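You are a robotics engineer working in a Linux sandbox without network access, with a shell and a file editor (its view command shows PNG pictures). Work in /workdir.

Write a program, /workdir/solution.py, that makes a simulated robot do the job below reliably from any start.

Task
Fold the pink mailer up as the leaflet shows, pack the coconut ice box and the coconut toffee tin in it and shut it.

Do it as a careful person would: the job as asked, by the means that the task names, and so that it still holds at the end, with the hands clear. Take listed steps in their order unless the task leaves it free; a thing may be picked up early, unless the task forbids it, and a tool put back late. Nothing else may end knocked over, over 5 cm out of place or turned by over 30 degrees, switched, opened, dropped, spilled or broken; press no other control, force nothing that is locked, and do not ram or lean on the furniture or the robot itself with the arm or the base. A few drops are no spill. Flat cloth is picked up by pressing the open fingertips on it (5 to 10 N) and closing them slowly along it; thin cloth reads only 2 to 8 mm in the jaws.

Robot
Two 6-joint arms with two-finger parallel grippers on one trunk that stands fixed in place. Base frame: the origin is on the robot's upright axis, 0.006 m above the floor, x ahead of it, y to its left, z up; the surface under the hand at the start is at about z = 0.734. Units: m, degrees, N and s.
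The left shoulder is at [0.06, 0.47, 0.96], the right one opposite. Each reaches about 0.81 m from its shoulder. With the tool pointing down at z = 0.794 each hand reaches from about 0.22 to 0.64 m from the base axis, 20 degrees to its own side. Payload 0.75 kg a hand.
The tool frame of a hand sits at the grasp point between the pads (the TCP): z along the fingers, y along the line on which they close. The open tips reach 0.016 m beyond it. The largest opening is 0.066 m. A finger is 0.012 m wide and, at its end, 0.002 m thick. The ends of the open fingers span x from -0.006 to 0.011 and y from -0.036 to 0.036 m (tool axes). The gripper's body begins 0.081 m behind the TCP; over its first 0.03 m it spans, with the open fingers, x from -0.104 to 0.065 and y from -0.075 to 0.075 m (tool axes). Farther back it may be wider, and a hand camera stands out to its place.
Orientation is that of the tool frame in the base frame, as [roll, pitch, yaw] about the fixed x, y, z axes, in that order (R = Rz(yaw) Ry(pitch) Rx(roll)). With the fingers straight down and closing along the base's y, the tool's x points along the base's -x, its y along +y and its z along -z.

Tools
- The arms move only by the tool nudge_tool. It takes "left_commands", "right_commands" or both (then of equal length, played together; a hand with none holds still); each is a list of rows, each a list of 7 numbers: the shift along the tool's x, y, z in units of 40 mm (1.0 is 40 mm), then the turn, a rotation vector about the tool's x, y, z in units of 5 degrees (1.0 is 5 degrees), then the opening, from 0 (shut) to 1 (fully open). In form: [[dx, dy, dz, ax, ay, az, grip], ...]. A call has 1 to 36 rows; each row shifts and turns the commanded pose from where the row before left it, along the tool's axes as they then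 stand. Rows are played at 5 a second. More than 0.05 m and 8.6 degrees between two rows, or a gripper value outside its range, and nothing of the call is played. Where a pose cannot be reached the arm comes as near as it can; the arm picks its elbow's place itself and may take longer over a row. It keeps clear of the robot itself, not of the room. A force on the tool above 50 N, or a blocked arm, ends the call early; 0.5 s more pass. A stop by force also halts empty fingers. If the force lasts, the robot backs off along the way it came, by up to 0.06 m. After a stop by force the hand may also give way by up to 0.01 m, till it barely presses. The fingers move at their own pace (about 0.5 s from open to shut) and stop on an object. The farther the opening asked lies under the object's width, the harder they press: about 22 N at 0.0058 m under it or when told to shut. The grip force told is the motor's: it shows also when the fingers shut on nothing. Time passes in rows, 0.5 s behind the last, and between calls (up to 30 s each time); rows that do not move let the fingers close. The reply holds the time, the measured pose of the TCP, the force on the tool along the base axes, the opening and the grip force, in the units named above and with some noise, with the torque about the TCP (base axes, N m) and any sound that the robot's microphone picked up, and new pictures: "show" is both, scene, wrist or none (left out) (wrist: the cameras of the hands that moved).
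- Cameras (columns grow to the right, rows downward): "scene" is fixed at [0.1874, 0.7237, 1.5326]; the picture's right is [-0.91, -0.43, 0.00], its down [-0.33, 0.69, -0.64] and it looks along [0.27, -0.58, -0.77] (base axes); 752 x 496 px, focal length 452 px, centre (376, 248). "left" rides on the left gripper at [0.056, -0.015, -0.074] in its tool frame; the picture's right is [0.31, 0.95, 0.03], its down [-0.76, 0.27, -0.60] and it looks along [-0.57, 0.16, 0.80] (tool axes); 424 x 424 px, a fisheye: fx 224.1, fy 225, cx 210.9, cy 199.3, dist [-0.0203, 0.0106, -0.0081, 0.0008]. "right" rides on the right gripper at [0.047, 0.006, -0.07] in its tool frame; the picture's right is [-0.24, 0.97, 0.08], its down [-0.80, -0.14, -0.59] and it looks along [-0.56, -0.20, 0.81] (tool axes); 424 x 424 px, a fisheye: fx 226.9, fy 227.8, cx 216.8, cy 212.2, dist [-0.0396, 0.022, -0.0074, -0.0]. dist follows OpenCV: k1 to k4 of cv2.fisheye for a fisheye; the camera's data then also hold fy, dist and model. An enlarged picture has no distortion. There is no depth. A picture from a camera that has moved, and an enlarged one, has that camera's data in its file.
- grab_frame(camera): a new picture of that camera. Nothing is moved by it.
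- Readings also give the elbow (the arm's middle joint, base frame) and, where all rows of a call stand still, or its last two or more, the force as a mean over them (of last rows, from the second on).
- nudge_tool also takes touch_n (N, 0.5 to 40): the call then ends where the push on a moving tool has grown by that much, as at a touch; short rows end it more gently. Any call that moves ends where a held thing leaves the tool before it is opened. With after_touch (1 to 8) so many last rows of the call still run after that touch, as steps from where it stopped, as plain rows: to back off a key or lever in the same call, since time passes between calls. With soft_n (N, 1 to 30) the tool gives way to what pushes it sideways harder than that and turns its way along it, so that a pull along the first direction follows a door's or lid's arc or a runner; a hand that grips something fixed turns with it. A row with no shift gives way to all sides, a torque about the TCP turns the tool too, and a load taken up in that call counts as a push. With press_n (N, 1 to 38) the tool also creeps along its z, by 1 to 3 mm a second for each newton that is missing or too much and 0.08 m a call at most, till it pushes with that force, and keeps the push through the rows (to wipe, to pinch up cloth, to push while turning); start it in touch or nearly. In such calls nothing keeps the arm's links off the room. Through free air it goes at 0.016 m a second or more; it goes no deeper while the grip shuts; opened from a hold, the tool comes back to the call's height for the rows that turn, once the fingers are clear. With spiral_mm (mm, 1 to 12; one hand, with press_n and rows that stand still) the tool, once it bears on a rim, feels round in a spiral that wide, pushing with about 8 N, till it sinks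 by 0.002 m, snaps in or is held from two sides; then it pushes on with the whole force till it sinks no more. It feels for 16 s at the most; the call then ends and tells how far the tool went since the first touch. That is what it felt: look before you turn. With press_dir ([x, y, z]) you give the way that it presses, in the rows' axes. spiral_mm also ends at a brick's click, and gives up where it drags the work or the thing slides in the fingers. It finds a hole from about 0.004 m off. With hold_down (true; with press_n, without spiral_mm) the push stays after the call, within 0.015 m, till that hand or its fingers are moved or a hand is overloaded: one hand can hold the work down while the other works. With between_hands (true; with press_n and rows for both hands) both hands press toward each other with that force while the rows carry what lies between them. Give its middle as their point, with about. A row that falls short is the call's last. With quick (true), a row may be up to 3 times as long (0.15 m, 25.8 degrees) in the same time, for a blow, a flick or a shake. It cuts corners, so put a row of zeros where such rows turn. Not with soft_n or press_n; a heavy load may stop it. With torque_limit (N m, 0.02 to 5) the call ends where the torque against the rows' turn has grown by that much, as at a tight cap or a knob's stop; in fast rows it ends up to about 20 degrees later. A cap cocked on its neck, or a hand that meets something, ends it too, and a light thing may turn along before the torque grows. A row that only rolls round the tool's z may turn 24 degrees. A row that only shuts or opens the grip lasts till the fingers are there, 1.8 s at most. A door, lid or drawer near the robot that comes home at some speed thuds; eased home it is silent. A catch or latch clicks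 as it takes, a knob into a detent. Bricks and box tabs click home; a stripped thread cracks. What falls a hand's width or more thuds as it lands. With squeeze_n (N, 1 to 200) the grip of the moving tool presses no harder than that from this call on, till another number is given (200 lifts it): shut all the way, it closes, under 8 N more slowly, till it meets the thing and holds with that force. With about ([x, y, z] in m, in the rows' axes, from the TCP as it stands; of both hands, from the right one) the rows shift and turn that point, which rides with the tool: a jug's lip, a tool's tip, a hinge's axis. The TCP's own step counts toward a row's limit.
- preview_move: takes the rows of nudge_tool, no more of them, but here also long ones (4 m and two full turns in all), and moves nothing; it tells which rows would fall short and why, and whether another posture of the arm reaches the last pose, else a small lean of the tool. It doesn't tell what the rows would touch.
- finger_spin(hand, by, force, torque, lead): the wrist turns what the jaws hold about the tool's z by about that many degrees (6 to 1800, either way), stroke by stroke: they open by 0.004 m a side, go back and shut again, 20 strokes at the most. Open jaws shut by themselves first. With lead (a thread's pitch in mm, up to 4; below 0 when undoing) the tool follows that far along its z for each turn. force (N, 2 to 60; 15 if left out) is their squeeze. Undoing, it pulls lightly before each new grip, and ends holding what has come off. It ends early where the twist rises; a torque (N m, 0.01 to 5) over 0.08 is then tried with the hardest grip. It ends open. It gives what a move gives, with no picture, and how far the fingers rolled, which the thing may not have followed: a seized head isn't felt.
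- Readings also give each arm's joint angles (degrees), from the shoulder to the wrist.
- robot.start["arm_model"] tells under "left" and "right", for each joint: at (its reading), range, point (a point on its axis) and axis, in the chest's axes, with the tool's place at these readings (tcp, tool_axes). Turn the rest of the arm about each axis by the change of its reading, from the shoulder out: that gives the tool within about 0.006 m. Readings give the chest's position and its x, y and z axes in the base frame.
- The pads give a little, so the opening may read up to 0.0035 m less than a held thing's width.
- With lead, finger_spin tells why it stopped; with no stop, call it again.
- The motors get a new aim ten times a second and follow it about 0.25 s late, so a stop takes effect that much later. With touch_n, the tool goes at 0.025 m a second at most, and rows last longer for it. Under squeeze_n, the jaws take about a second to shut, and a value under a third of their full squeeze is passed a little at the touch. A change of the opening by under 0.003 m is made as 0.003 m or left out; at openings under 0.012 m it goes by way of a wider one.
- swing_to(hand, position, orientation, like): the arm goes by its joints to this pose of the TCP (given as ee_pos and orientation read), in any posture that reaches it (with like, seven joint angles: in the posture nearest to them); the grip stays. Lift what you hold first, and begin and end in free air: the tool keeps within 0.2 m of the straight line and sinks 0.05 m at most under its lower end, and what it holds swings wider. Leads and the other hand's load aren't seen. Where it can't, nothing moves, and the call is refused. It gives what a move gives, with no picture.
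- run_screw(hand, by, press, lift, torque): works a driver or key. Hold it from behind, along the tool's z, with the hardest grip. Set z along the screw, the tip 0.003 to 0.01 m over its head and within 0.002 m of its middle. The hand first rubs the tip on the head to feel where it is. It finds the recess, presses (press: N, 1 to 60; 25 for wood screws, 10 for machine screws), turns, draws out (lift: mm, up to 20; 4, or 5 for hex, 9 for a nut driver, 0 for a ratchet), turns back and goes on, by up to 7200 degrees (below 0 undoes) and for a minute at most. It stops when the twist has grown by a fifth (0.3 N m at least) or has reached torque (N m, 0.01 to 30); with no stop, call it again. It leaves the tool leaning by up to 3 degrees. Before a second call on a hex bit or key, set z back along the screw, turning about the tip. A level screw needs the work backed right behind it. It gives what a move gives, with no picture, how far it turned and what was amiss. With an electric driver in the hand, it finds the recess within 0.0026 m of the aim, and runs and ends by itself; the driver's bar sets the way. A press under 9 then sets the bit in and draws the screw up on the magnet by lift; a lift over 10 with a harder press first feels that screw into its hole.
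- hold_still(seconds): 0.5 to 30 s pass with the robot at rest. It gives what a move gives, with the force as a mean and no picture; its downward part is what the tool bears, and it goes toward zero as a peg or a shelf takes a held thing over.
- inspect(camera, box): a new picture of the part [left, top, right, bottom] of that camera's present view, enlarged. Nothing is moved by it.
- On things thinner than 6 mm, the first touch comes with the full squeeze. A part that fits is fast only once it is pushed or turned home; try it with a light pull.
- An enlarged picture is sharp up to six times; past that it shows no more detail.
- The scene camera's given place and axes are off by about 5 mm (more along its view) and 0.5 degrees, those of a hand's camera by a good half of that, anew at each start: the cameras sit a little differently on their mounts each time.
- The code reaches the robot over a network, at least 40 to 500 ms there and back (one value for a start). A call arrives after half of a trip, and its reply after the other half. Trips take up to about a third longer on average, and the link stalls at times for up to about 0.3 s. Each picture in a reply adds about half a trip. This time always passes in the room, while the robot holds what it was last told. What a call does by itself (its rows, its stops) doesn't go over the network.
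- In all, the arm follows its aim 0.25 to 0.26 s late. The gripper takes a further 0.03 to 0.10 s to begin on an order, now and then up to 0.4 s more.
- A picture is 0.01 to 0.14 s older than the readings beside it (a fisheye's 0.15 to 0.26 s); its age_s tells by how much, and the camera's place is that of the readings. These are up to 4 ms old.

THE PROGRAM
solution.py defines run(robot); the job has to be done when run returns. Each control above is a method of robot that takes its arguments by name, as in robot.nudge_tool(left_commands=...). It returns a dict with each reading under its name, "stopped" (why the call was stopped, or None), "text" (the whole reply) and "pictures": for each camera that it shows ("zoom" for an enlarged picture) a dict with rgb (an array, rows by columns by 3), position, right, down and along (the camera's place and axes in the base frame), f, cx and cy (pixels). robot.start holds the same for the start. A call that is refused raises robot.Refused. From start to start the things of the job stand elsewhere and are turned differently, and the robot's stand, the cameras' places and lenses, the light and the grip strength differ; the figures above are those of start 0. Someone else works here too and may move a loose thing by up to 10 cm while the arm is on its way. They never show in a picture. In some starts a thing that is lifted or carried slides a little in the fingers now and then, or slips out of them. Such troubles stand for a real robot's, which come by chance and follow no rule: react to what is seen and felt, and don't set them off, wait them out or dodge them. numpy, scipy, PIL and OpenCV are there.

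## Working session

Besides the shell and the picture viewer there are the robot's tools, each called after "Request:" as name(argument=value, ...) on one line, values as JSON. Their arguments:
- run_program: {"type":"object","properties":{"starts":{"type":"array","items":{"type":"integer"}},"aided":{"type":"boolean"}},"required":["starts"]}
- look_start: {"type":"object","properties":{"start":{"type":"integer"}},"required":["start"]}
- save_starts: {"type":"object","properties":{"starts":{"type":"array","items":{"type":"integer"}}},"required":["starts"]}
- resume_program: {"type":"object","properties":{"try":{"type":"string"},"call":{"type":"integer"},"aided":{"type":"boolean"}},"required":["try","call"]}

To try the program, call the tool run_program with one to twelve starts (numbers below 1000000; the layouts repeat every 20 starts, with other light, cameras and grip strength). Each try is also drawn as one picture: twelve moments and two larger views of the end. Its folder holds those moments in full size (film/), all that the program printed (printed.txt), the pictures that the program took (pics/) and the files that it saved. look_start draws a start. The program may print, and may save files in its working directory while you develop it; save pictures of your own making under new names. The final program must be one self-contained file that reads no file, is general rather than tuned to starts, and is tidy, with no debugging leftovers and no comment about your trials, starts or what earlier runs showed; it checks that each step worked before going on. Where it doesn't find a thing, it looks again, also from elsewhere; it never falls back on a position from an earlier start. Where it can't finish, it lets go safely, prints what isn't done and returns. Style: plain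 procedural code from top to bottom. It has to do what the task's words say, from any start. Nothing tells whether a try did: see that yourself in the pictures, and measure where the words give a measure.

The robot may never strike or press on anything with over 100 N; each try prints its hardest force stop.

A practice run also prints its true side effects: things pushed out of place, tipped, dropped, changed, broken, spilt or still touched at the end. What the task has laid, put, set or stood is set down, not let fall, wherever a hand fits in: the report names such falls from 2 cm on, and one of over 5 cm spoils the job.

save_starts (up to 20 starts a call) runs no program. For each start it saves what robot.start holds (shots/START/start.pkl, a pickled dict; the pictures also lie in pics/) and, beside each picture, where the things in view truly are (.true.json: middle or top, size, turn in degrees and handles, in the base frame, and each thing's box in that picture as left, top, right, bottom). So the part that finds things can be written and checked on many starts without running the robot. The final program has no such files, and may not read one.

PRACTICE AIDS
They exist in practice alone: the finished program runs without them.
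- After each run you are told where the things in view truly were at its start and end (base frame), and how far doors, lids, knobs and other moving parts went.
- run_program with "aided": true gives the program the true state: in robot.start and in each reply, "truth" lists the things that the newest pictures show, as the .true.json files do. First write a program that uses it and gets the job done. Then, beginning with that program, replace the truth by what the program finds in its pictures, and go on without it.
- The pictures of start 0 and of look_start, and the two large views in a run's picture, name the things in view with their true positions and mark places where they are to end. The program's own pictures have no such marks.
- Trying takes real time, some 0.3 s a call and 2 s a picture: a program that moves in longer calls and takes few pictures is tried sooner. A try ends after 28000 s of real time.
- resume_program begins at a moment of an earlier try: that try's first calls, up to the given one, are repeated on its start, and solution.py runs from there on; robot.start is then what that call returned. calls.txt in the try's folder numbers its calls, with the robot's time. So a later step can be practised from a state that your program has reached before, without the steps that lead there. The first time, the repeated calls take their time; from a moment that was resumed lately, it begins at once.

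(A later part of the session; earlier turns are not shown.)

View /workdir/my/a.png

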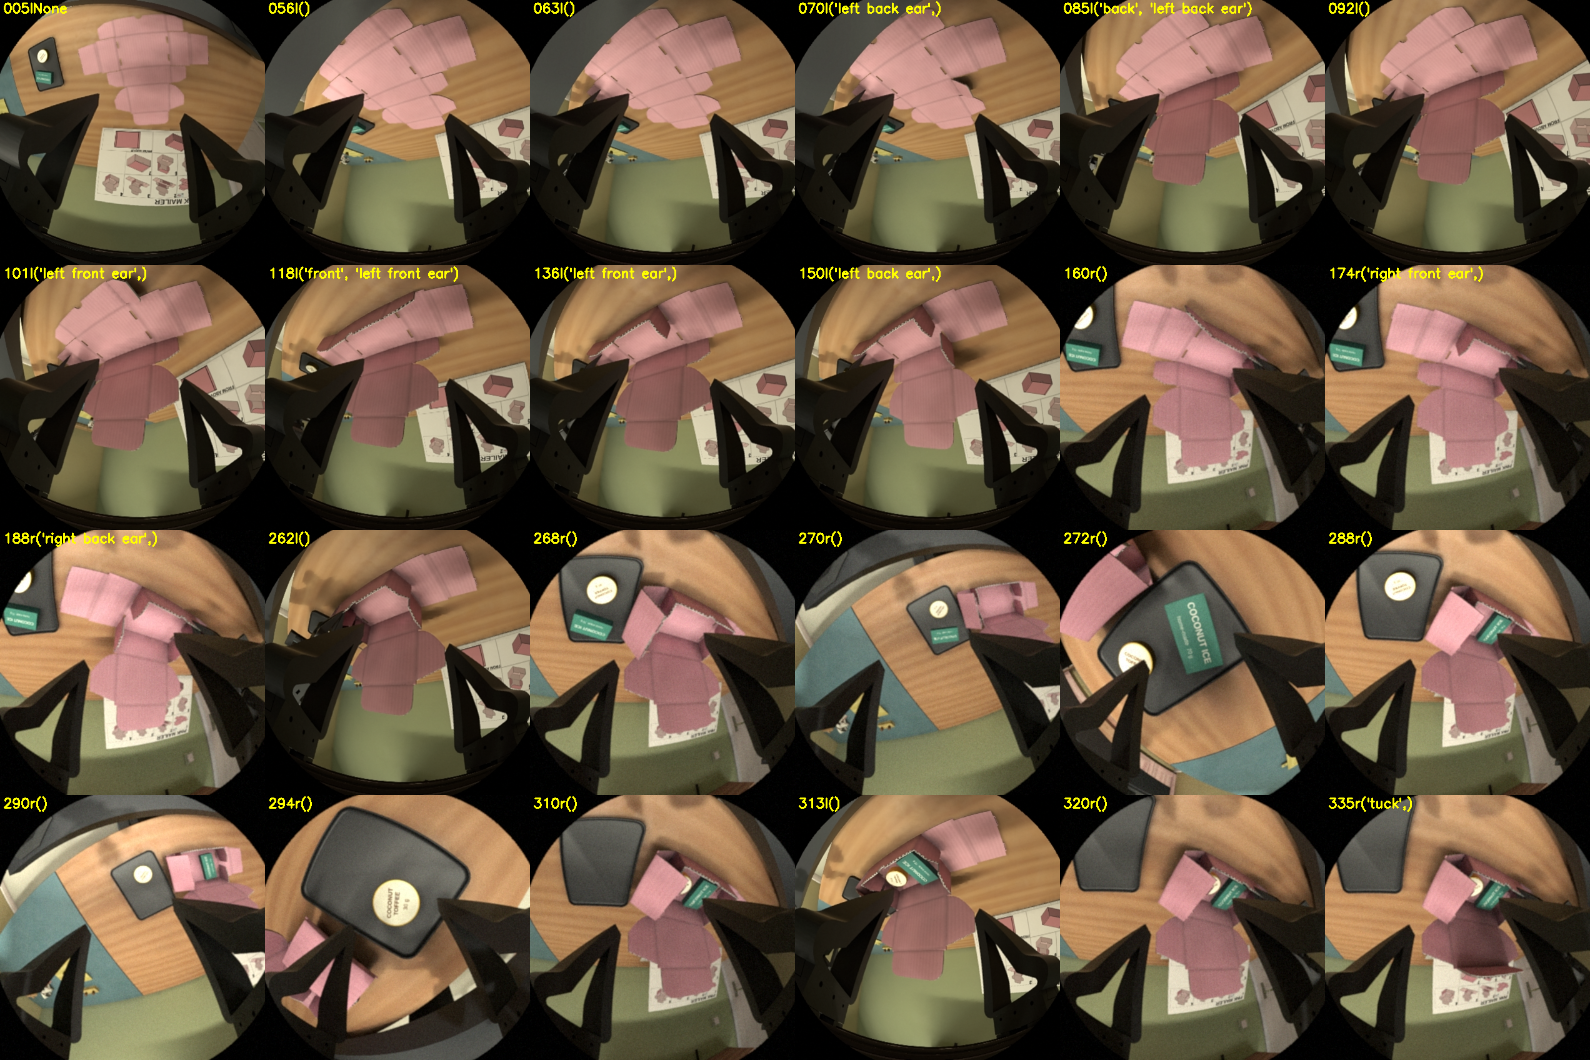

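```bash
cd /workdir && ls && ls src my && cat b.sh && wc -l src/* && cat src/10_geometry.py src/20_arms.py
```

```text
G
L
M
__pycache__
b.sh
my
old
pics
runs
shots
solution.py
src
start0
my:
a.png
b.png
c.png
cal.py
clear.py
dry.py
dry2.py
e1.py
e2.py
env.py
id.py
k.py
kin.py
lib0.py
m0.png
m12.png
m16.png
m4.png
m8.png
mm.py
model.py
mont.py
pnp.pkl
pnp.py
rect.py
t.py
top.py
views.py

src:
10_geometry.py
20_arms.py
30_mailer.py
40_vision.py
50_moves.py
55_look.py
60_fold.py
65_pack.py
70_shut.py
dev.py
x1.py
x2.py
x3.py
xc.py
#!/bin/bash
# build a dev solution from src/[0-9]*.py + dev + experiment files
cd /workdir; cat src/[0-9]*.py src/dev.py $(for x in "$@"; do echo src/$x.py; done) > solution.py; python3 -m py_compile solution.py
   85 src/10_geometry.py
  172 src/20_arms.py
   72 src/30_mailer.py
   69 src/40_vision.py
  131 src/50_moves.py
   61 src/55_look.py
  210 src/60_fold.py
   64 src/65_pack.py
   85 src/70_shut.py
   58 src/dev.py
   25 src/x1.py
   16 src/x2.py
   29 src/x3.py
   31 src/xc.py
 1108 total
import re

import cv2
import numpy as np
from scipy.optimize import least_squares
from scipy.spatial.transform import Rotation

# ---------------------------------------------------------------- geometry (mm, degrees)

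RAD = np.pi / 180
inv = np.linalg.inv
norm = np.linalg.norm


def sin(a):
    return np.sin(a * RAD)


def cos(a):
    return np.cos(a * RAD)


def unit(v):
    v = np.asarray(v, float)
    return v / np.maximum(norm(v, axis=-1, keepdims=True), 1e-12)


def skew(a):
    return np.array([[0, -a[2], a[1]], [a[2], 0, -a[0]], [-a[1], a[0], 0]])


def rot(axis, angle):
    k = skew(axis)
    return np.eye(3) + sin(angle) * k + (1 - cos(angle)) * k @ k


def rot_z(angle):
    return rot((0, 0, 1), angle)


def pose(p, r=np.eye(3)):
    m = np.eye(4)
    m[:3, :3], m[:3, 3] = r, p
    return m


def offset(x):
    """The pose for a shift x[:3] and a rotation vector x[3:]."""
    return pose(x[:3], rot(unit(x[3:6]), norm(x[3:6])))


def twist(a, b):
    """Shift and rotation vector that lead from pose a to pose b."""
    return np.r_[b[:3, 3] - a[:3, 3], Rotation.from_matrix(b[:3, :3] @ a[:3, :3].T).as_rotvec() / RAD]


def blend(a, b, share):
    step = twist(a, b) * share
    return pose(a[:3, 3] + step[:3], offset(step)[:3, :3] @ a[:3, :3])


def apply(m, points):
    return np.asarray(points, float) @ m[:3, :3].T + m[:3, 3]


def level_pose(x):
    """The pose for x, y, z and a turn about the upright."""
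    return pose(x[:3], rot_z(x[3]))


def heading(m):
    return np.arctan2(m[1, 0], m[0, 0]) / RAD


def squared_up(columns):
    u, _, vt = np.linalg.svd(np.column_stack(columns))
    return u @ vt


def lean(toward, tilt, jaws):
    """Tool axes: the jaws close along azimuth `jaws`, then the wrist leans toward azimuth `toward`."""
    down = rot_z(jaws - 90) @ np.diag([-1.0, 1, -1])
    return rot((-sin(toward), cos(toward), 0), tilt) @ down


# ---------------------------------------------------------------- the arms

HANDS = ('left', 'right')
TIP = 16.0          # the fingertips lie this far beyond the TCP
JAW = 66.0          # widest opening
PARK = np.array([5.0, -18, 105, 0, 80, 5])
FRICTION = np.array([0.19, 0.54, 0.39, 0.18, 0.26, 0.21])     # lag of each joint behind its aim
FRICTION_PER_LOAD = np.array([0, 0.075, 0, 0, 0, 0])
SAG_PER_LOAD = np.array([0, -0.175, -0.10, -0.54, -0.2, 0])
GIVE = np.array([0.35, 0.21, 0.22, 0.3, 0.2, 2.7])           # degrees per N m
DECK = np.array([195, 845])                                  # front edge and top of the robot's deck, with a margin
HAND_CORNERS = np.array([(x, side * y, z) for side in (1, -1) for x, y, z in
                         ((-110, 22, -96), (-110, 22, -134), (0, 75, -81), (66, 27, -64), (0, 35, -220))])

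arms = {}
world = {}


def make_arm(start, hand):
    m, six = start['arm_model'][hand], [0, 1, 3, 4, 5, 6]
    chest = 1000 * np.array(start['chest position'])
    return dict(at=np.array(m['at'])[six], limits=np.array(m['range'])[six],
                point=1000 * np.array(m['point'])[six] + chest, axis=unit(np.array(m['axis'])[six]),
                tool=pose(1000 * np.array(m['tcp']) + chest, squared_up(m['tool_axes'])),
                zero=np.zeros(6), mount=np.zeros(6), way=np.zeros(6), views=[], gap=JAW)


def forward(arm, q):
    """Tool pose, Jacobian and joint places for the joint angles q."""
    r, t = np.eye(3), np.zeros(3)
    points, axes = np.zeros((6, 3)), np.zeros((6, 3))
    for i in range(6):
        points[i], axes[i] = r @ arm['point'][i] + t, r @ arm['axis'][i]
        r = r @ rot(arm['axis'][i], q[i] - arm['at'][i])
        t = points[i] - r @ arm['point'][i]
    tool = pose(t, r) @ arm['tool']
    return tool, np.vstack([np.cross(axes, tool[:3, 3] - points).T * RAD, axes.T]), points


def inverse(arm, goal, q):
    """Joint angles near q for the tool pose; the fingertips' place counts more than their lean."""
    low, high = arm['limits'][:, 0] + arm['zero'] + 4, arm['limits'][:, 1] + arm['zero'] - 4
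    low[2] = 22
    q, weight = np.clip(q, low, high), np.array([1, 1, 1, 0.3, 0.3, 0.3])
    reach = pose((0, 0, TIP))
    for _ in range(25):
        tool, jac, _ = forward(arm, q)
        miss = twist(tool @ reach, goal @ reach)
        jac[:3] -= skew(tool[:3, 2] * TIP) @ jac[3:] * RAD
        jac *= weight[:, None]
        for _ in range(2):
            step = np.linalg.solve(jac.T @ jac + 0.002 * np.eye(6), jac.T @ (miss * weight))
            jac[:, ((q <= low) & (step < 0)) | ((q >= high) & (step > 0))] = 0
        if np.abs(step).max() < 0.01:
            break
        q = np.clip(q + step * min(1, 20 / np.abs(step).max()), low, high)
    return q, miss


def gravity_load(arm, q):
    tool, jac, p = forward(arm, q)
    masses = ((0.3 * p[1] + 0.7 * p[2], 7.7, 1), (0.4 * p[2] + 0.6 * p[4], 7.3, 2),
              (0.45 * tool[:3, 3] + 0.55 * p[4], 9.3, 4))
    return sum(weight / 1000 * (np.cross(at - p, (0, 0, -1)) * jac[3:].T).sum(1) * (np.arange(6) <= last)
               for at, weight, last in masses)


def lag(arm, q, way):
    """How far the aim has to lead each joint to keep it moving that way."""
    load = gravity_load(arm, q)
    return way * (FRICTION + FRICTION_PER_LOAD * np.abs(load)) + SAG_PER_LOAD * load


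def read_pose(reply, hand):
    return pose(1000 * np.array(reply[hand + '_ee_pos']),
                Rotation.from_euler('xyz', reply[hand + '_orientation'], degrees=True).as_matrix())


def take_readings(reply):
    world['reply'] = reply
    world['clicks'] = world.get('clicks', 0) + reply['text'].count('click')
    for hand, arm in arms.items():
        q = np.delete(reply[hand + '_joint angles'], 2)
        tool, jac, _ = forward(arm, q)
        arm['read_tool'] = read_pose(reply, hand)
        q += np.linalg.solve(jac.T @ jac + 4 * np.eye(6), jac.T @ twist(tool, arm['read_tool']))
        arm['read'] = q
        arm['width'] = 1000 * reply[hand + '_gripper_width']


def true_joints(arm):
    return arm['read'] + arm['zero']


def true_tool(hand):
    return forward(arms[hand], true_joints(arms[hand]))[0]


def swing_aim(hand, aim, like):
    angles = Rotation.from_matrix(aim[:3, :3]).as_euler('xyz', degrees=True)
    take_readings(world['robot'].swing_to(hand=hand, position=(aim[:3, 3] / 1000).tolist(),
                                          orientation=angles.tolist(), like=np.insert(like, 2, 0).tolist()))
    arms[hand]['aim'] = aim


def swing(hand, q, splits=2):
    """Swing to a posture, in parts if the arc is too wide; this also makes the robot's aim known."""
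    arm = arms[hand]
    read = q - arm['zero']
    way = np.clip((read - arm['read']) / 0.5, -1, 1)
    try:
        swing_aim(hand, forward(arm, read + lag(arm, read, way))[0], read)
    except world['robot'].Refused as refusal:
        if not splits:
            raise RuntimeError(f'the {hand} arm cannot swing there: {refusal}')
        swing(hand, (true_joints(arm) + q) / 2, splits - 1)
        swing(hand, q, splits - 1)
    arm.update(q=q, way=way)


def wait(seconds):
    take_readings(world['robot'].hold_still(seconds=seconds))


def row_between(a, b, gap):
    step = twist(np.eye(4), inv(a) @ b)
    return [*(step[:3] / 40).tolist(), *(step[3:] / 5).tolist(), float(np.clip(gap / JAW, 0, 1))]


def play(paths, **options):
    """Run the hands together through lists of (true joint angles, jaw gap), one entry a row."""
    plan = []
    state = {hand: {key: arms[hand][key] for key in ('q', 'way', 'aim', 'gap')} for hand in paths}
    for i in range(max(len(path) for path in paths.values())):
        before, state, parts = state, {}, 1
        for hand, path in paths.items():
            arm, old = arms[hand], before[hand]
            q, gap = path[min(i, len(path) - 1)]
            way = np.clip(old['way'] + (q - old['q']) / 0.04, -1, 1)
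            read = q - arm['zero']
            aim = forward(arm, read + lag(arm, read, way))[0]
            state[hand] = dict(q=q, way=way, aim=aim, gap=gap)
            step = twist(old['aim'], aim)
            parts = max(parts, int(norm(step[:3]) / 49) + 1, int(norm(step[3:]) / 8.5) + 1)
        for k in range(1, parts):
            plan.append({hand: dict(state[hand], aim=blend(before[hand]['aim'], state[hand]['aim'], k / parts))
                         for hand in paths})
        plan.append(state)
    while plan:
        chunk = plan[:36 if len(plan) > 72 or len(plan) <= 36 else len(plan) // 2]
        rows = {}
        for hand in paths:
            aims = [arms[hand]['aim']] + [state[hand]['aim'] for state in chunk]
            rows[hand + '_commands'] = [row_between(a, b, state[hand]['gap'])
                                        for a, b, state in zip(aims, aims[1:], chunk)]
        reply = world['robot'].nudge_tool(**rows, **options)
        take_readings(reply)
        let_go = re.search(r'stopped in row (\d+).*left the tool', reply['text'])
        if let_go:
            chunk = chunk[:int(let_go.group(1))]
        for hand in paths:
            arms[hand].update(chunk[-1][hand])
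        if let_go:
            for hand in paths:
                swing_aim(hand, arms[hand]['aim'], arms[hand]['read'])
        elif reply['stopped'] or 'hand out of reach' in reply['text']:
            for hand in paths:
                swing(hand, true_joints(arms[hand]))
            raise RuntimeError('an arm was stopped on its way')
        plan = plan[len(chunk):]
```

```bash
cd /workdir && cat src/30_mailer.py src/40_vision.py src/50_moves.py src/55_look.py
```

```text
# ---------------------------------------------------------------- the mailer
# Its frame lies under the middle of its floor: u runs toward the lid, v to the left, z up.

BOARD = 3.0
TRAY = np.array([145, 192])
SIDES = {'left': 1, 'right': -1}
OTHER = {'left': 'right', 'right': 'left'}
ENDS = {'back': 1, 'front': -1}
SWEETS = {'ice box': 'left', 'toffee tin': 'right'}     # the half of the mailer that each goes in


def mirrored(half):
    return half + [(u, -v) for u, v in half[::-1]]


def make_panels():
    """name: (parent, point on the crease, axis of the fold, clockwise outline on the flat blank)"""
    panels = {
        'floor': (None, (0, 0), (1, 0), mirrored([(-56.5, 83.3), (56.5, 83.3)])),
        'front': ('floor', (-56.5, 0), (0, 1),
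                  mirrored([(-109.5, 2), (-112.5, 7.5), (-120, 11), (-120, 80), (-56.5, 80)])),
        'back': ('floor', (56.5, 0), (0, -1), mirrored([(56.5, 80), (119.7, 80)])),
        'lid': ('back', (119.7, 0), (0, -1), mirrored([(119.7, 72.5), (229.7, 72.5)])),
        'tuck': ('lid', (229.7, 0), (0, -1),
                 mirrored([(229.7, 67.5), (268, 67.5), (277, 64.5), (283.5, 58), (286.5, 49)]))}
    ear = [(59.5, 80), (59.5, 129), (64, 132.5), (102, 132.5), (116, 107), (118, 80)]
    inner = [(19, 214.3), (22, 217.7), (37.5, 217.7), (40.5, 214.3), (51.5, 214.3), (53.5, 153.3)]
    wing = [(121.5, 72.5), (127, 88), (137, 102), (151, 115), (168.5, 126.5), (203.5, 126.5), (222.5, 72.5)]
    for side, s in SIDES.items():
        for name, parent, crease, outline in (
                ('front ear', 'front', 80, [(-u, v) for u, v in ear[::-1]]),
                ('back ear', 'back', 80, ear),
                ('outer', 'floor', 83.3,
                 [(-56.5, 83.3), (-57.8, 90), (-57.8, 146.5), (57.8, 146.5), (57.8, 90), (56.5, 83.3)]),
                ('top', side + ' outer', 146.5, [(-54, 146.5), (-54, 153.3), (54, 153.3), (54, 146.5)]),
                ('inner', side + ' top', 153.3, [(-u, v) for u, v in inner[::-1]] + inner),
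                ('wing', 'lid', 72.5, wing)):
            panels[side + ' ' + name] = (parent, (0, s * crease), (s, 0), [(u, s * v) for u, v in outline][::s])
    return panels


PANELS = make_panels()


def panel_poses(folds):
    """For each panel, the pose that takes it from the flat blank to where these folds put it."""
    poses = {}
    for name, (parent, point, axis, _) in PANELS.items():
        r, pivot = rot((*axis, 0), folds.get(name, 0)), np.array([*point, BOARD / 2])
        poses[name] = poses.get(parent, np.eye(4)) @ pose(pivot - r @ pivot, r)
    return poses


def make_rim(step=5):
    """Points along the cut edges of the blank: panel, place, direction along the edge."""
    names, points, along = [], [], []
    for name, (_, _, _, outline) in PANELS.items():
        for a, b in zip(np.array(outline), np.roll(outline, -1, 0)):
            d, count = unit(b - a), int(norm(b - a) // step)
            for i in range(count):
                p = a + (b - a) * (i + 0.5) / count
                beyond = (p[0] - 4 * d[1], p[1] + 4 * d[0])
                if all(cv2.pointPolygonTest(np.float32(other[3]), beyond, True) < -1 for other in PANELS.values()):
                    names.append(name)
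                    points.append((*p, BOARD))
                    along.append((*d, 0))
    return np.array(names), np.array(points), np.array(along)


RIM_PANEL, RIM_POINT, RIM_ALONG = make_rim()


# ---------------------------------------------------------------- pictures

def told_camera(picture):
    return pose(1000 * np.array(picture['position']), squared_up([picture[k] for k in ('right', 'down', 'along')]))


def project(picture, points):
    """Pixels of points given in the camera's axes."""
    centre = [picture['cx'], picture['cy']]
    if 'dist' not in picture:
        return points[..., :2] / np.maximum(points[..., 2:], 1) * picture['f'] + centre
    r = norm(points[..., :2], axis=-1, keepdims=True) + 1e-9
    angle = np.arctan2(r, points[..., 2:])
    bent = angle * np.polyval([*picture['dist'][::-1], 1], np.minimum(angle, 1.3) ** 2)
    return points[..., :2] / r * bent * [picture['f'], picture['fy']] + centre


def pinkness(picture):
    if 'pink' not in picture:
        f = cv2.GaussianBlur(picture['rgb'].astype(np.float32), (0, 0), 0.8) + 8
        picture['pink'] = np.log(f[..., 0] ** 0.6 * f[..., 2] / f[..., 1] ** 1.6)
        picture['bright'] = f.max(2) - 8
    return picture['pink'], picture['bright']


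def sample(image, pixels):
    return cv2.remap(image, np.float32(pixels[..., 0]), np.float32(pixels[..., 1]), cv2.INTER_LINEAR)


def pink_edges(picture, pixels, normals, reach):
    """Along each normal, where pink ends: the distances, and which of them were found."""
    pink, bright = pinkness(picture)
    steps = np.arange(-reach - 3, reach + 3.01, 0.5)
    lines = pixels[:, None] + steps[None, :, None] * normals[:, None]
    kernel = np.r_[-6:7] * np.exp(-np.r_[-6:7] ** 2 / 12)
    drop = -cv2.filter2D(sample(pink, lines), -1, kernel[None] / kernel[7:].sum())[:, 6:-6]
    lit = cv2.erode(sample(bright, lines), np.ones((1, 13)))[:, 6:-6] > 0.4 * np.percentile(bright, 75)
    i, best = np.arange(len(pixels)), np.argmax(drop * lit, 1)
    k = np.clip(best, 1, drop.shape[1] - 2)
    before, peak, after = drop[i, k - 1], drop[i, k], drop[i, k + 1]
    found = (peak > 0.08) & lit[i, k] & (k == best) & (peak >= before) & (peak >= after)
    return steps[6:-6][k] + 0.25 * (before - after) / np.minimum(before + after - 2 * peak, -1e-6), found


def fit_flat_blank(picture, seen):
    """Refine the flat blank's pose in the camera's axes; also the fit's normal matrix and inlier count."""
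    for reach in (30, 20, 12, 8, 5, 4):
        pixels = project(picture, apply(seen, RIM_POINT))
        normals = unit(project(picture, apply(seen, RIM_POINT + RIM_ALONG)) - pixels)[:, ::-1] * (1, -1)
        distance, found = pink_edges(picture, pixels, normals, reach)
        if found.sum() < 30:
            return seen, np.eye(6), 0
        edges, normals = (pixels + distance[:, None] * normals)[found], normals[found]
        points = apply(seen, RIM_POINT[found])
        fit = least_squares(lambda x: ((project(picture, apply(offset(x), points)) - edges) * normals).sum(1),
                            np.zeros(6), loss='cauchy', f_scale=max(reach / 6, 0.5), x_scale='jac', max_nfev=20)
        seen = offset(fit.x) @ seen
    return seen, fit.jac.T @ fit.jac, int((np.abs(fit.fun) < 1).sum())


def hand_picture(hand):
    """A picture from a hand's camera, with that camera's true pose."""
    arm = arms[hand]
    wait(0.5)
    picture = world['robot'].grab_frame(camera=hand)['pictures'][hand]
    picture['pose'] = true_tool(hand) @ arm['camera'] @ offset(arm['mount'])
    return picture


# ---------------------------------------------------------------- moves in the mailer's frame

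def at(point, axes, gap=0.0, finger=0):
    """A waypoint: the tips' middle, or the inner edge of one fingertip (+1, -1), at a point of the mailer."""
    return pose(np.asarray(point, float) - axes @ (3, finger * gap / 2, TIP), axes), gap


def shifted(waypoint, u=0.0, v=0.0, z=0.0):
    return pose((u, v, z)) @ waypoint[0], waypoint[1]


def opened(waypoint, gap):
    return waypoint[0], gap


def on(panel, point, folds):
    return apply(panel_poses(folds)[panel], point)


def carried(waypoint, panel, folds):
    """A waypoint on the flat blank, taken along by a panel."""
    return panel_poses(folds)[panel] @ waypoint[0], waypoint[1]


def sided(side, waypoint):
    """A waypoint on the mailer's left, mirrored if it is meant for the right."""
    flip = np.diag([1, SIDES[side], 1, 1])
    return flip @ waypoint[0] @ flip, waypoint[1]


def ended(end, waypoint):
    """A waypoint at the mailer's back, mirrored if it is meant for the front."""
    return np.diag([ENDS[end], 1, 1, 1]) @ waypoint[0] @ np.diag([1, ENDS[end], 1, 1]), waypoint[1]


def here(hand):
    """The waypoint that the hand was last sent to."""
    return inv(world['mailer']) @ forward(arms[hand], arms[hand]['q'])[0], arms[hand]['gap']


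def posture(hand, waypoint, flipped=False):
    """Joint angles for a waypoint, with the elbow up and the wrist bent the usual or the other way."""
    arm, goal = arms[hand], world['mailer'] @ waypoint[0]
    tool, _, p = forward(arm, np.zeros(6))
    wrist = apply(goal @ inv(tool), p[4]) - p[1]
    upper, fore = p[2] - p[1], norm(p[4] - p[2])
    span = min(norm(wrist), norm(upper) + fore - 1)
    bend = np.arccos(span / (norm(upper) + fore)) / RAD
    crank = np.arctan2(upper[0], upper[2]) / RAD
    way = np.sign(arm['axis'][0, 2])
    q = np.array([way * np.arctan2(wrist[1], wrist[0]) / RAD, np.arccos(unit(wrist)[2]) / RAD - bend - crank,
                  2 * bend + crank, 0, 0, 0])
    turn = Rotation.from_matrix(forward(arm, q)[0][:3, :3].T @ goal[:3, :3])
    q[3:] = turn.as_euler('ZYZ', degrees=True) * (way, 1, way)
    if flipped:
        q[3:] = q[3] % 360 - 180, -q[4], q[5] % 360 - 180
    return inverse(arm, goal, q)


def line_path(hand, waypoints, step, turn=6.0, start=None):
    """Rows along straight lines of the fingertips through the waypoints."""
    arm, reach = arms[hand], pose((0, 0, TIP))
    q, gap = start or (arm['q'], arm['gap'])
    last, rows = forward(arm, q)[0] @ reach, []
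    for tool, end_gap in waypoints:
        there = world['mailer'] @ tool @ reach
        way = twist(last, there)
        n = int(max(norm(way[:3]) / step, norm(way[3:]) / turn, abs(end_gap - gap) / 22) - 1e-3) + 1
        for k in range(1, n + 1):
            new = inverse(arm, blend(last, there, k / n) @ inv(reach), q)[0]
            parts = int(np.abs(new - q).max() / 11) + 1
            rows += [(q + (new - q) * j / parts, gap + (end_gap - gap) * k / n) for j in range(1, parts + 1)]
            q = new
        last, gap = there, end_gap
    return rows


def awkwardness(arm, q):
    """How near a posture comes to a straight wrist, where the arm loses its way, or to the robot's own deck."""
    corners = apply(forward(arm, q)[0], HAND_CORNERS)
    return max(16 - abs(q[4]), 0) + max((DECK - corners[:, ::2]).min(1).max(), 0)


def best_posture(hand, waypoints):
    """The posture for the first waypoint from which the arm follows the others best, and how badly it does."""
    arm, options = arms[hand], []
    for flipped in (False, True):
        first, miss = posture(hand, waypoints[0], flipped)
        q, worst = first, norm(miss) + awkwardness(arm, first)
        for waypoint in waypoints[1:]:
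            rows = line_path(hand, [waypoint], 30, 15, (q, waypoint[1]))
            q = rows[-1][0]
            worst = max(worst, norm(twist(forward(arm, q)[0], world['mailer'] @ waypoint[0])),
                        *[awkwardness(arm, row[0]) for row in rows])
        options.append((worst + 0.002 * np.abs(first - arm['q']).sum() + 0.3 * flipped, first, worst))
    return min(options, key=lambda option: option[0])[1:]


def approach(hand, *waypoints):
    """Swing to the first waypoint; the wrist is turned over well away from the work."""
    arm = arms[hand]
    q = best_posture(hand, waypoints)[0]
    if q[4] * arm['q'][4] < 0 or np.abs(q - arm['q'])[3:].max() > 110:
        swing(hand, np.r_[PARK[:3], arm['q'][3:]])
        swing(hand, np.r_[PARK[:3], q[3:]])
    swing(hand, q)


def move(hand, *waypoints, step=15.0, **options):
    play({hand: line_path(hand, waypoints, step)}, **options)


def pressing(hand, force, gap, rows=4):
    """Rows that build up a force (N, the mailer's axes) on what the fingers touch."""
    arm = arms[hand]
    q = true_joints(arm)
    torque = forward(arm, q)[1][:3].T @ world['mailer'][:3, :3] @ force / RAD / 1000
    return [(q + GIVE * torque * k / rows, gap) for k in range(1, rows + 1)]


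def start_up(robot):
    world.update(robot=robot, folds={})
    for hand in HANDS:
        arms[hand] = make_arm(robot.start, hand)
        arms[hand]['camera'] = inv(read_pose(robot.start, hand)) @ told_camera(robot.start['pictures'][hand])
    world['scene'] = robot.start['pictures']['scene']
    take_readings(robot.start)
    for hand in HANDS:
        swing(hand, PARK)


# ---------------------------------------------------------------- calibration

SURVEY = np.array([43.0, 5, 75, 0, 100, 40])
VIEWS = np.array([[-20, 0, 110, 45, 30, 70], [-20, 15, 125, 80, 35, 140], [-10, 45, 45, 45, 85, 115],
                  [15, 50, 45, -30, 85, 95], [15, 40, 45, -40, 100, -45], [15, 5, 120, -60, 30, -90],
                  [-15, 50, 40, 40, 90, -125], [-15, 20, 105, 50, 85, -20]], float)


def solve_calibration():
    """Joint zeros and camera mounts that make all views agree on where the blank lies."""
    spread = np.array([1.3, 0.5, 0.6, 3.2, 1.2, 3, 2, 2, 3.5, 0.25, 0.25, 0.25])

    def misfit(x):
        out = []
        for k, arm in enumerate(arms.values()):
            y = x[12 * k:12 * k + 12]
            out.append(y / spread)
            for view in arm['views']:
                camera = forward(arm, view['read'] + y[:6])[0] @ arm['camera'] @ offset(y[6:12])
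                out.append(view['weight'] @ twist(np.eye(4), inv(camera) @ level_pose(x[24:]) @ inv(view['seen'])))
        return np.hstack(out)

    x = np.hstack([np.r_[arm['zero'], arm['mount']] for arm in arms.values()]
                  + [world['mailer'][:3, 3], heading(world['mailer'])])
    fit = least_squares(misfit, x, method='lm', xtol=1e-5, ftol=1e-4)
    for k, arm in enumerate(arms.values()):
        y = fit.x[12 * k:12 * k + 12]
        arm['q'] = arm['q'] + y[:6] - arm['zero']
        arm.update(zero=y[:6], mount=y[6:12])
    world['mailer'] = level_pose(fit.x[24:])
    return fit.fun.std()


def calibration_view(hand):
    """Add the present view of the flat blank to the calibration, unless it shows too little."""
    arm = arms[hand]
    picture = hand_picture(hand)
    seen, normal_matrix, count = fit_flat_blank(picture, inv(picture['pose']) @ world['mailer'])
    if count >= 100:
        doubt = inv(normal_matrix) + np.diag([0.3, 0.3, 0.3, 0.08, 0.08, 0.08]) ** 2
        arm['views'].append(dict(read=arm['read'], seen=seen, weight=np.linalg.cholesky(inv(doubt)).T))
        return solve_calibration()


def calibrate():
    for hand, arm in arms.items():
        swing(hand, SURVEY)
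        calibration_view(hand)
        middle = apply(world['mailer'], (60, 0, 0)) - arm['point'][0]
        waist = min(np.arctan2(abs(middle[1]), middle[0]) / RAD, 54)
        for view in VIEWS:
            swing(hand, view + (waist, 0, 0, 0, 0, 0))
            calibration_view(hand)
        swing(hand, PARK)


# ---------------------------------------------------------------- looking

LOOK = at((-60, 135, 180), lean(135, 27, 45), JAW)
```

```bash
cd /workdir && cat src/60_fold.py
```

```text
# ---------------------------------------------------------------- moving the mailer

def mailer_at(x, y, turn):
    return level_pose((x, y, world['mailer'][2, 3], turn))


def free_place(x, y, turn):
    """The pose nearest to this one that the mailer can slide to without meeting the tray."""
    poses = panel_poses(world['folds'])
    rim = np.array([apply(poses[name], point) for name, point in zip(RIM_PANEL, RIM_POINT)])
    rim, options = rim[rim[:, 2] < 30], []
    for dx in range(0, -41, -10):
        for dy in range(0, 121, 8):
            goal = mailer_at(x + dx, y + dy, turn)
            way = [blend(world['mailer'], goal, share) for share in (0.4, 0.7, 1)]
            space = min((np.abs(apply(inv(world['tray']) @ m, rim)[:, :2]) - TRAY / 2).max(1).min() for m in way)
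            options.append((np.hypot(2 * dx, dy) + 30 * max(6 - space, 0), goal))
    return min(options, key=lambda option: option[0])[1]


def route_to(goal, waypoint, parts=4):
    """The way of a hand that holds the mailer at this waypoint and slides it to the goal."""
    return [(inv(world['mailer']) @ blend(world['mailer'], goal, k / parts) @ waypoint[0], waypoint[1])
            for k in range(1, parts + 1)]


def distance_to(goal):
    return norm(twist(world['mailer'], goal) * (1, 1, 1, 3, 3, 3))


def carry(goal, *hands):
    parts = int(distance_to(goal) / 8) + 1
    play({hand: [line_path(hand, [waypoint], 40)[-1] for waypoint in route_to(goal, here(hand), parts)]
          for hand in hands})
    world['mailer'] = goal


def slot_grip(way, tilt, aside=0.0, gap=58.0, z=0.0):
    """A corner of each fingertip in one of the floor's two left slots."""
    return at((0, 77.3 - 4 * way + aside, 2.2 + z), lean(90 * way, tilt, 180), gap)


def shift_blank(goal, aside):
    options = [(way, tilt) for tilt in (35, 42) for way in (1, -1)]
    way, tilt = min(options, key=lambda option: round(best_posture(
        'left', [slot_grip(*option, z=50), slot_grip(*option), *route_to(goal, slot_grip(*option))])[1]))
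    grip = slot_grip(way, tilt, aside)
    approach('left', shifted(grip, z=50), grip, *route_to(goal, grip))
    move('left', shifted(grip, z=12))
    move('left', grip, *[opened(grip, gap) for gap in (52, 46, 40, 29, 29)], step=3)
    move('left', shifted(opened(grip, 29), z=6), step=2)
    if arms['left']['width'] > 32:
        carry(goal, 'left')
    move('left', shifted(opened(grip, 50), z=6), shifted(opened(grip, 50), z=6), shifted(grip, z=50))


# ---------------------------------------------------------------- folding

def pin(z):
    turn = max(5 - heading(world['mailer']), 0)
    return at((0, -140, BOARD + z), lean(turn - 90, 33, turn + 180), 56)


def pin_blank():
    """The right hand presses the right outer wall on the table."""
    approach('right', shifted(pin(90), v=-40), pin(0))
    move('right', pin(16), step=25)
    move('right', pin(0), step=4)
    play({'right': pressing('right', (0, 0, -9), 56)})


def unpin_blank():
    move('right', pin(2), pin(20), step=6)
    move('right', opened(shifted(pin(90), v=-80), JAW), step=25)


def ear_edge(end, angle, depth):
    point = on('left back ear', (82 * ENDS[end], 132.5 - depth, 0), {'left back ear': angle})
    return at(point, lean(90, 15, 90), JAW, 1)


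def ear_grip(end, wall, ear, gap=0.0, v=106):
    flat = at((86, v, BOARD / 2), lean(64, 90, 64), gap)
    return ended(end, carried(flat, 'left back ear', {'back': wall, 'left back ear': ear}))


def lift_ear(end):
    start = ear_edge(end, 0, -6)
    approach('left', shifted(start, v=50, z=80), start, ear_edge(end, 90, 6))
    move('left', shifted(start, z=12), step=25)
    move('left', start, ear_edge(end, 0, 5), *[ear_edge(end, a, 6) for a in range(10, 91, 10)], step=4)
    move('left', ear_edge(end, 70, -10), ear_edge(end, 45, -25), ear_edge(end, 45, -70), step=20)


def raise_wall(end):
    over = [ear_grip(end, wall, np.interp(wall, (0, 40, 90, 125, 152), (55, 40, 0, -18, -41)))
            for wall in range(0, 161, 10)]
    before = ear_grip(end, 0, 50, 44, 150)
    approach('left', shifted(before, v=50, z=50), before, *over[::3])
    move('left', before, ear_grip(end, 0, 50, 44), ear_grip(end, 0, 50))
    move('left', *over, step=6)
    wait(12)
    move('left', *over[:8:-1], step=6)


def release_ear(end):
    out = ear_grip(end, 90, 0, 30, 170)
    move('left', ear_grip(end, 90, 0, 30), out, opened(shifted(out, v=20, z=60), JAW), step=20)


def wall_grip(side, gap=0.0, back=0.0):
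    axes = lean(90, 30, 180)
    return sided(side, at((-56.5, 38, 45) - back * axes[:, 2], axes, gap))


def grip_front_wall(side):
    approach(side, shifted(wall_grip(side, 50, 90), v=40 * SIDES[side]), wall_grip(side))
    move(side, wall_grip(side, 50, 35), step=25)
    move(side, wall_grip(side, 50), wall_grip(side), step=10)


def release_front_wall(side):
    move(side, wall_grip(side, 30), wall_grip(side, 30, 40), shifted(wall_grip(side, JAW, 90), v=60 * SIDES[side]),
         step=25)


def ear_push(side, end, angle):
    """One fingertip on the outside of a standing ear; at the front the other finger backs the wall."""
    ear = 'left ' + end + ' ear'
    if end == 'back':
        return sided(side, at(on(ear, (88, 118, -3), {end: 88, ear: angle}), lean(110, 57, -70)))
    point = on(ear, (-83, 120, 0), {end: 90, ear: angle})
    behind = np.interp(angle, (90, 130), (70, 58.5))
    return sided(side, at(point, lean(90, 55, 0), max(behind + point[0], 0), 1))


def fold_ear(side, end, angle):
    sweep = [ear_push(side, end, a) for a in np.linspace(-30, angle, 12)]
    start, out = shifted(sweep[0], u=28 * ENDS[end]), 70 * SIDES[side]
    approach(side, shifted(start, v=out, z=30), *sweep[::4])
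    move(side, start, step=25)
    move(side, *sweep, step=7)
    wait(5)
    peek((0, 60 * SIDES[side], 30), 200)
    move(side, *sweep[:7:-1], shifted(sweep[8], u=8 * ENDS[end], v=out, z=50), step=12)


def tilted(side, waypoint, angle):
    """A waypoint taken along as this side of the mailer is tipped up."""
    s = SIDES[side]
    return pose((0, -214 * s, 0), rot((s, 0, 0), angle)) @ pose((0, 214 * s, 0)) @ waypoint[0], waypoint[1]


def side_axes(outward, forward):
    return rot((0, -1, 0), forward) @ lean(90, outward, 90)


def side_edge(side, angle):
    edge = on('left inner', (0, 214.3, 0), {'left outer': angle})
    return sided(side, at(edge + (0, 1, -np.interp(angle, (65, 90), (26, 19))), side_axes(24, 0)))


def side_push(side, roll, radius, outward, forward):
    """One fingertip on the inner wall, the other finger behind the outer wall."""
    top = min(0.8 * roll, 90)
    point = on('left inner', (0, 153.3 + radius, 0), {'left outer': 90, 'left top': top, 'left inner': roll - top})
    across, up = 86.5 - point[1], 65 - point[2]
    gap = across / cos(outward) if outward > 0 else across * cos(outward) - min(up, 25) * sin(outward)
    return sided(side, at(point, side_axes(outward, forward), gap, -1))


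def raise_side(side):
    other, s = OTHER[side], SIDES[side]
    rise = [side_edge(side, angle) for angle in (40, 52, 65, 78, 90)]
    approach(side, shifted(rise[0], v=60 * s, z=30), *rise, side_push(side, 180, 55, -11, 26))
    move(other, tilted(side, wall_grip(other), 11), step=6)
    move(side, shifted(rise[0], v=35 * s), shifted(rise[0], v=22 * s))
    play({other: line_path(other, [wall_grip(other)], 3.4), side: line_path(side, rise[:1], 2.2)})
    peek((0, 130 * s, 50), 250)
    move(side, *rise[1:], step=8)
    peek((0, 90 * s, 50), 200)


def roll_side(side):
    roll = [side_push(side, *key) for key in ((30, 44, 22, 6), (60, 46, 19, 12), (90, 48, 16, 18), (115, 50, 10, 22),
                                              (140, 52, 0, 26), (157, 55, -11, 26))]
    home = sided(side, at((0, 82, 13), side_axes(-11, 26)))
    move(side, *roll[:3], step=6)
    move(side, *roll[3:], step=4)
    move(side, home, step=3)
    for _ in range(5):
        peek((0, 70 * SIDES[side], 40), 200)
        if arms[side]['width'] < 12:
            break
        wider = opened(home, arms[side]['width'] + 9)
        move(side, wider, wider, home)
    down = shifted(opened(home, 14), v=10 * SIDES[side], z=-10)
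    move(side, opened(down, 0), down, down, down, step=5)
    peek((0, 70 * SIDES[side], 40), 200)
    out = opened(home, 35)
    move(side, opened(home, 14), out, shifted(out, u=-25, v=-8 * SIDES[side], z=80), step=12)


def seat_side(side):
    top = sided(side, at((0, 78, 67), lean(180, 22, 0)))
    move(side, shifted(top, u=-25, v=20 * SIDES[side], z=35), shifted(top, z=10))
    move(side, top, step=3)
    play({side: pressing(side, (0, 0, -25), 0)})
    peek((0, 70 * SIDES[side], 40), 200)
    move(side, top, shifted(top, z=20), shifted(top, u=-30, v=100 * SIDES[side], z=60))
```

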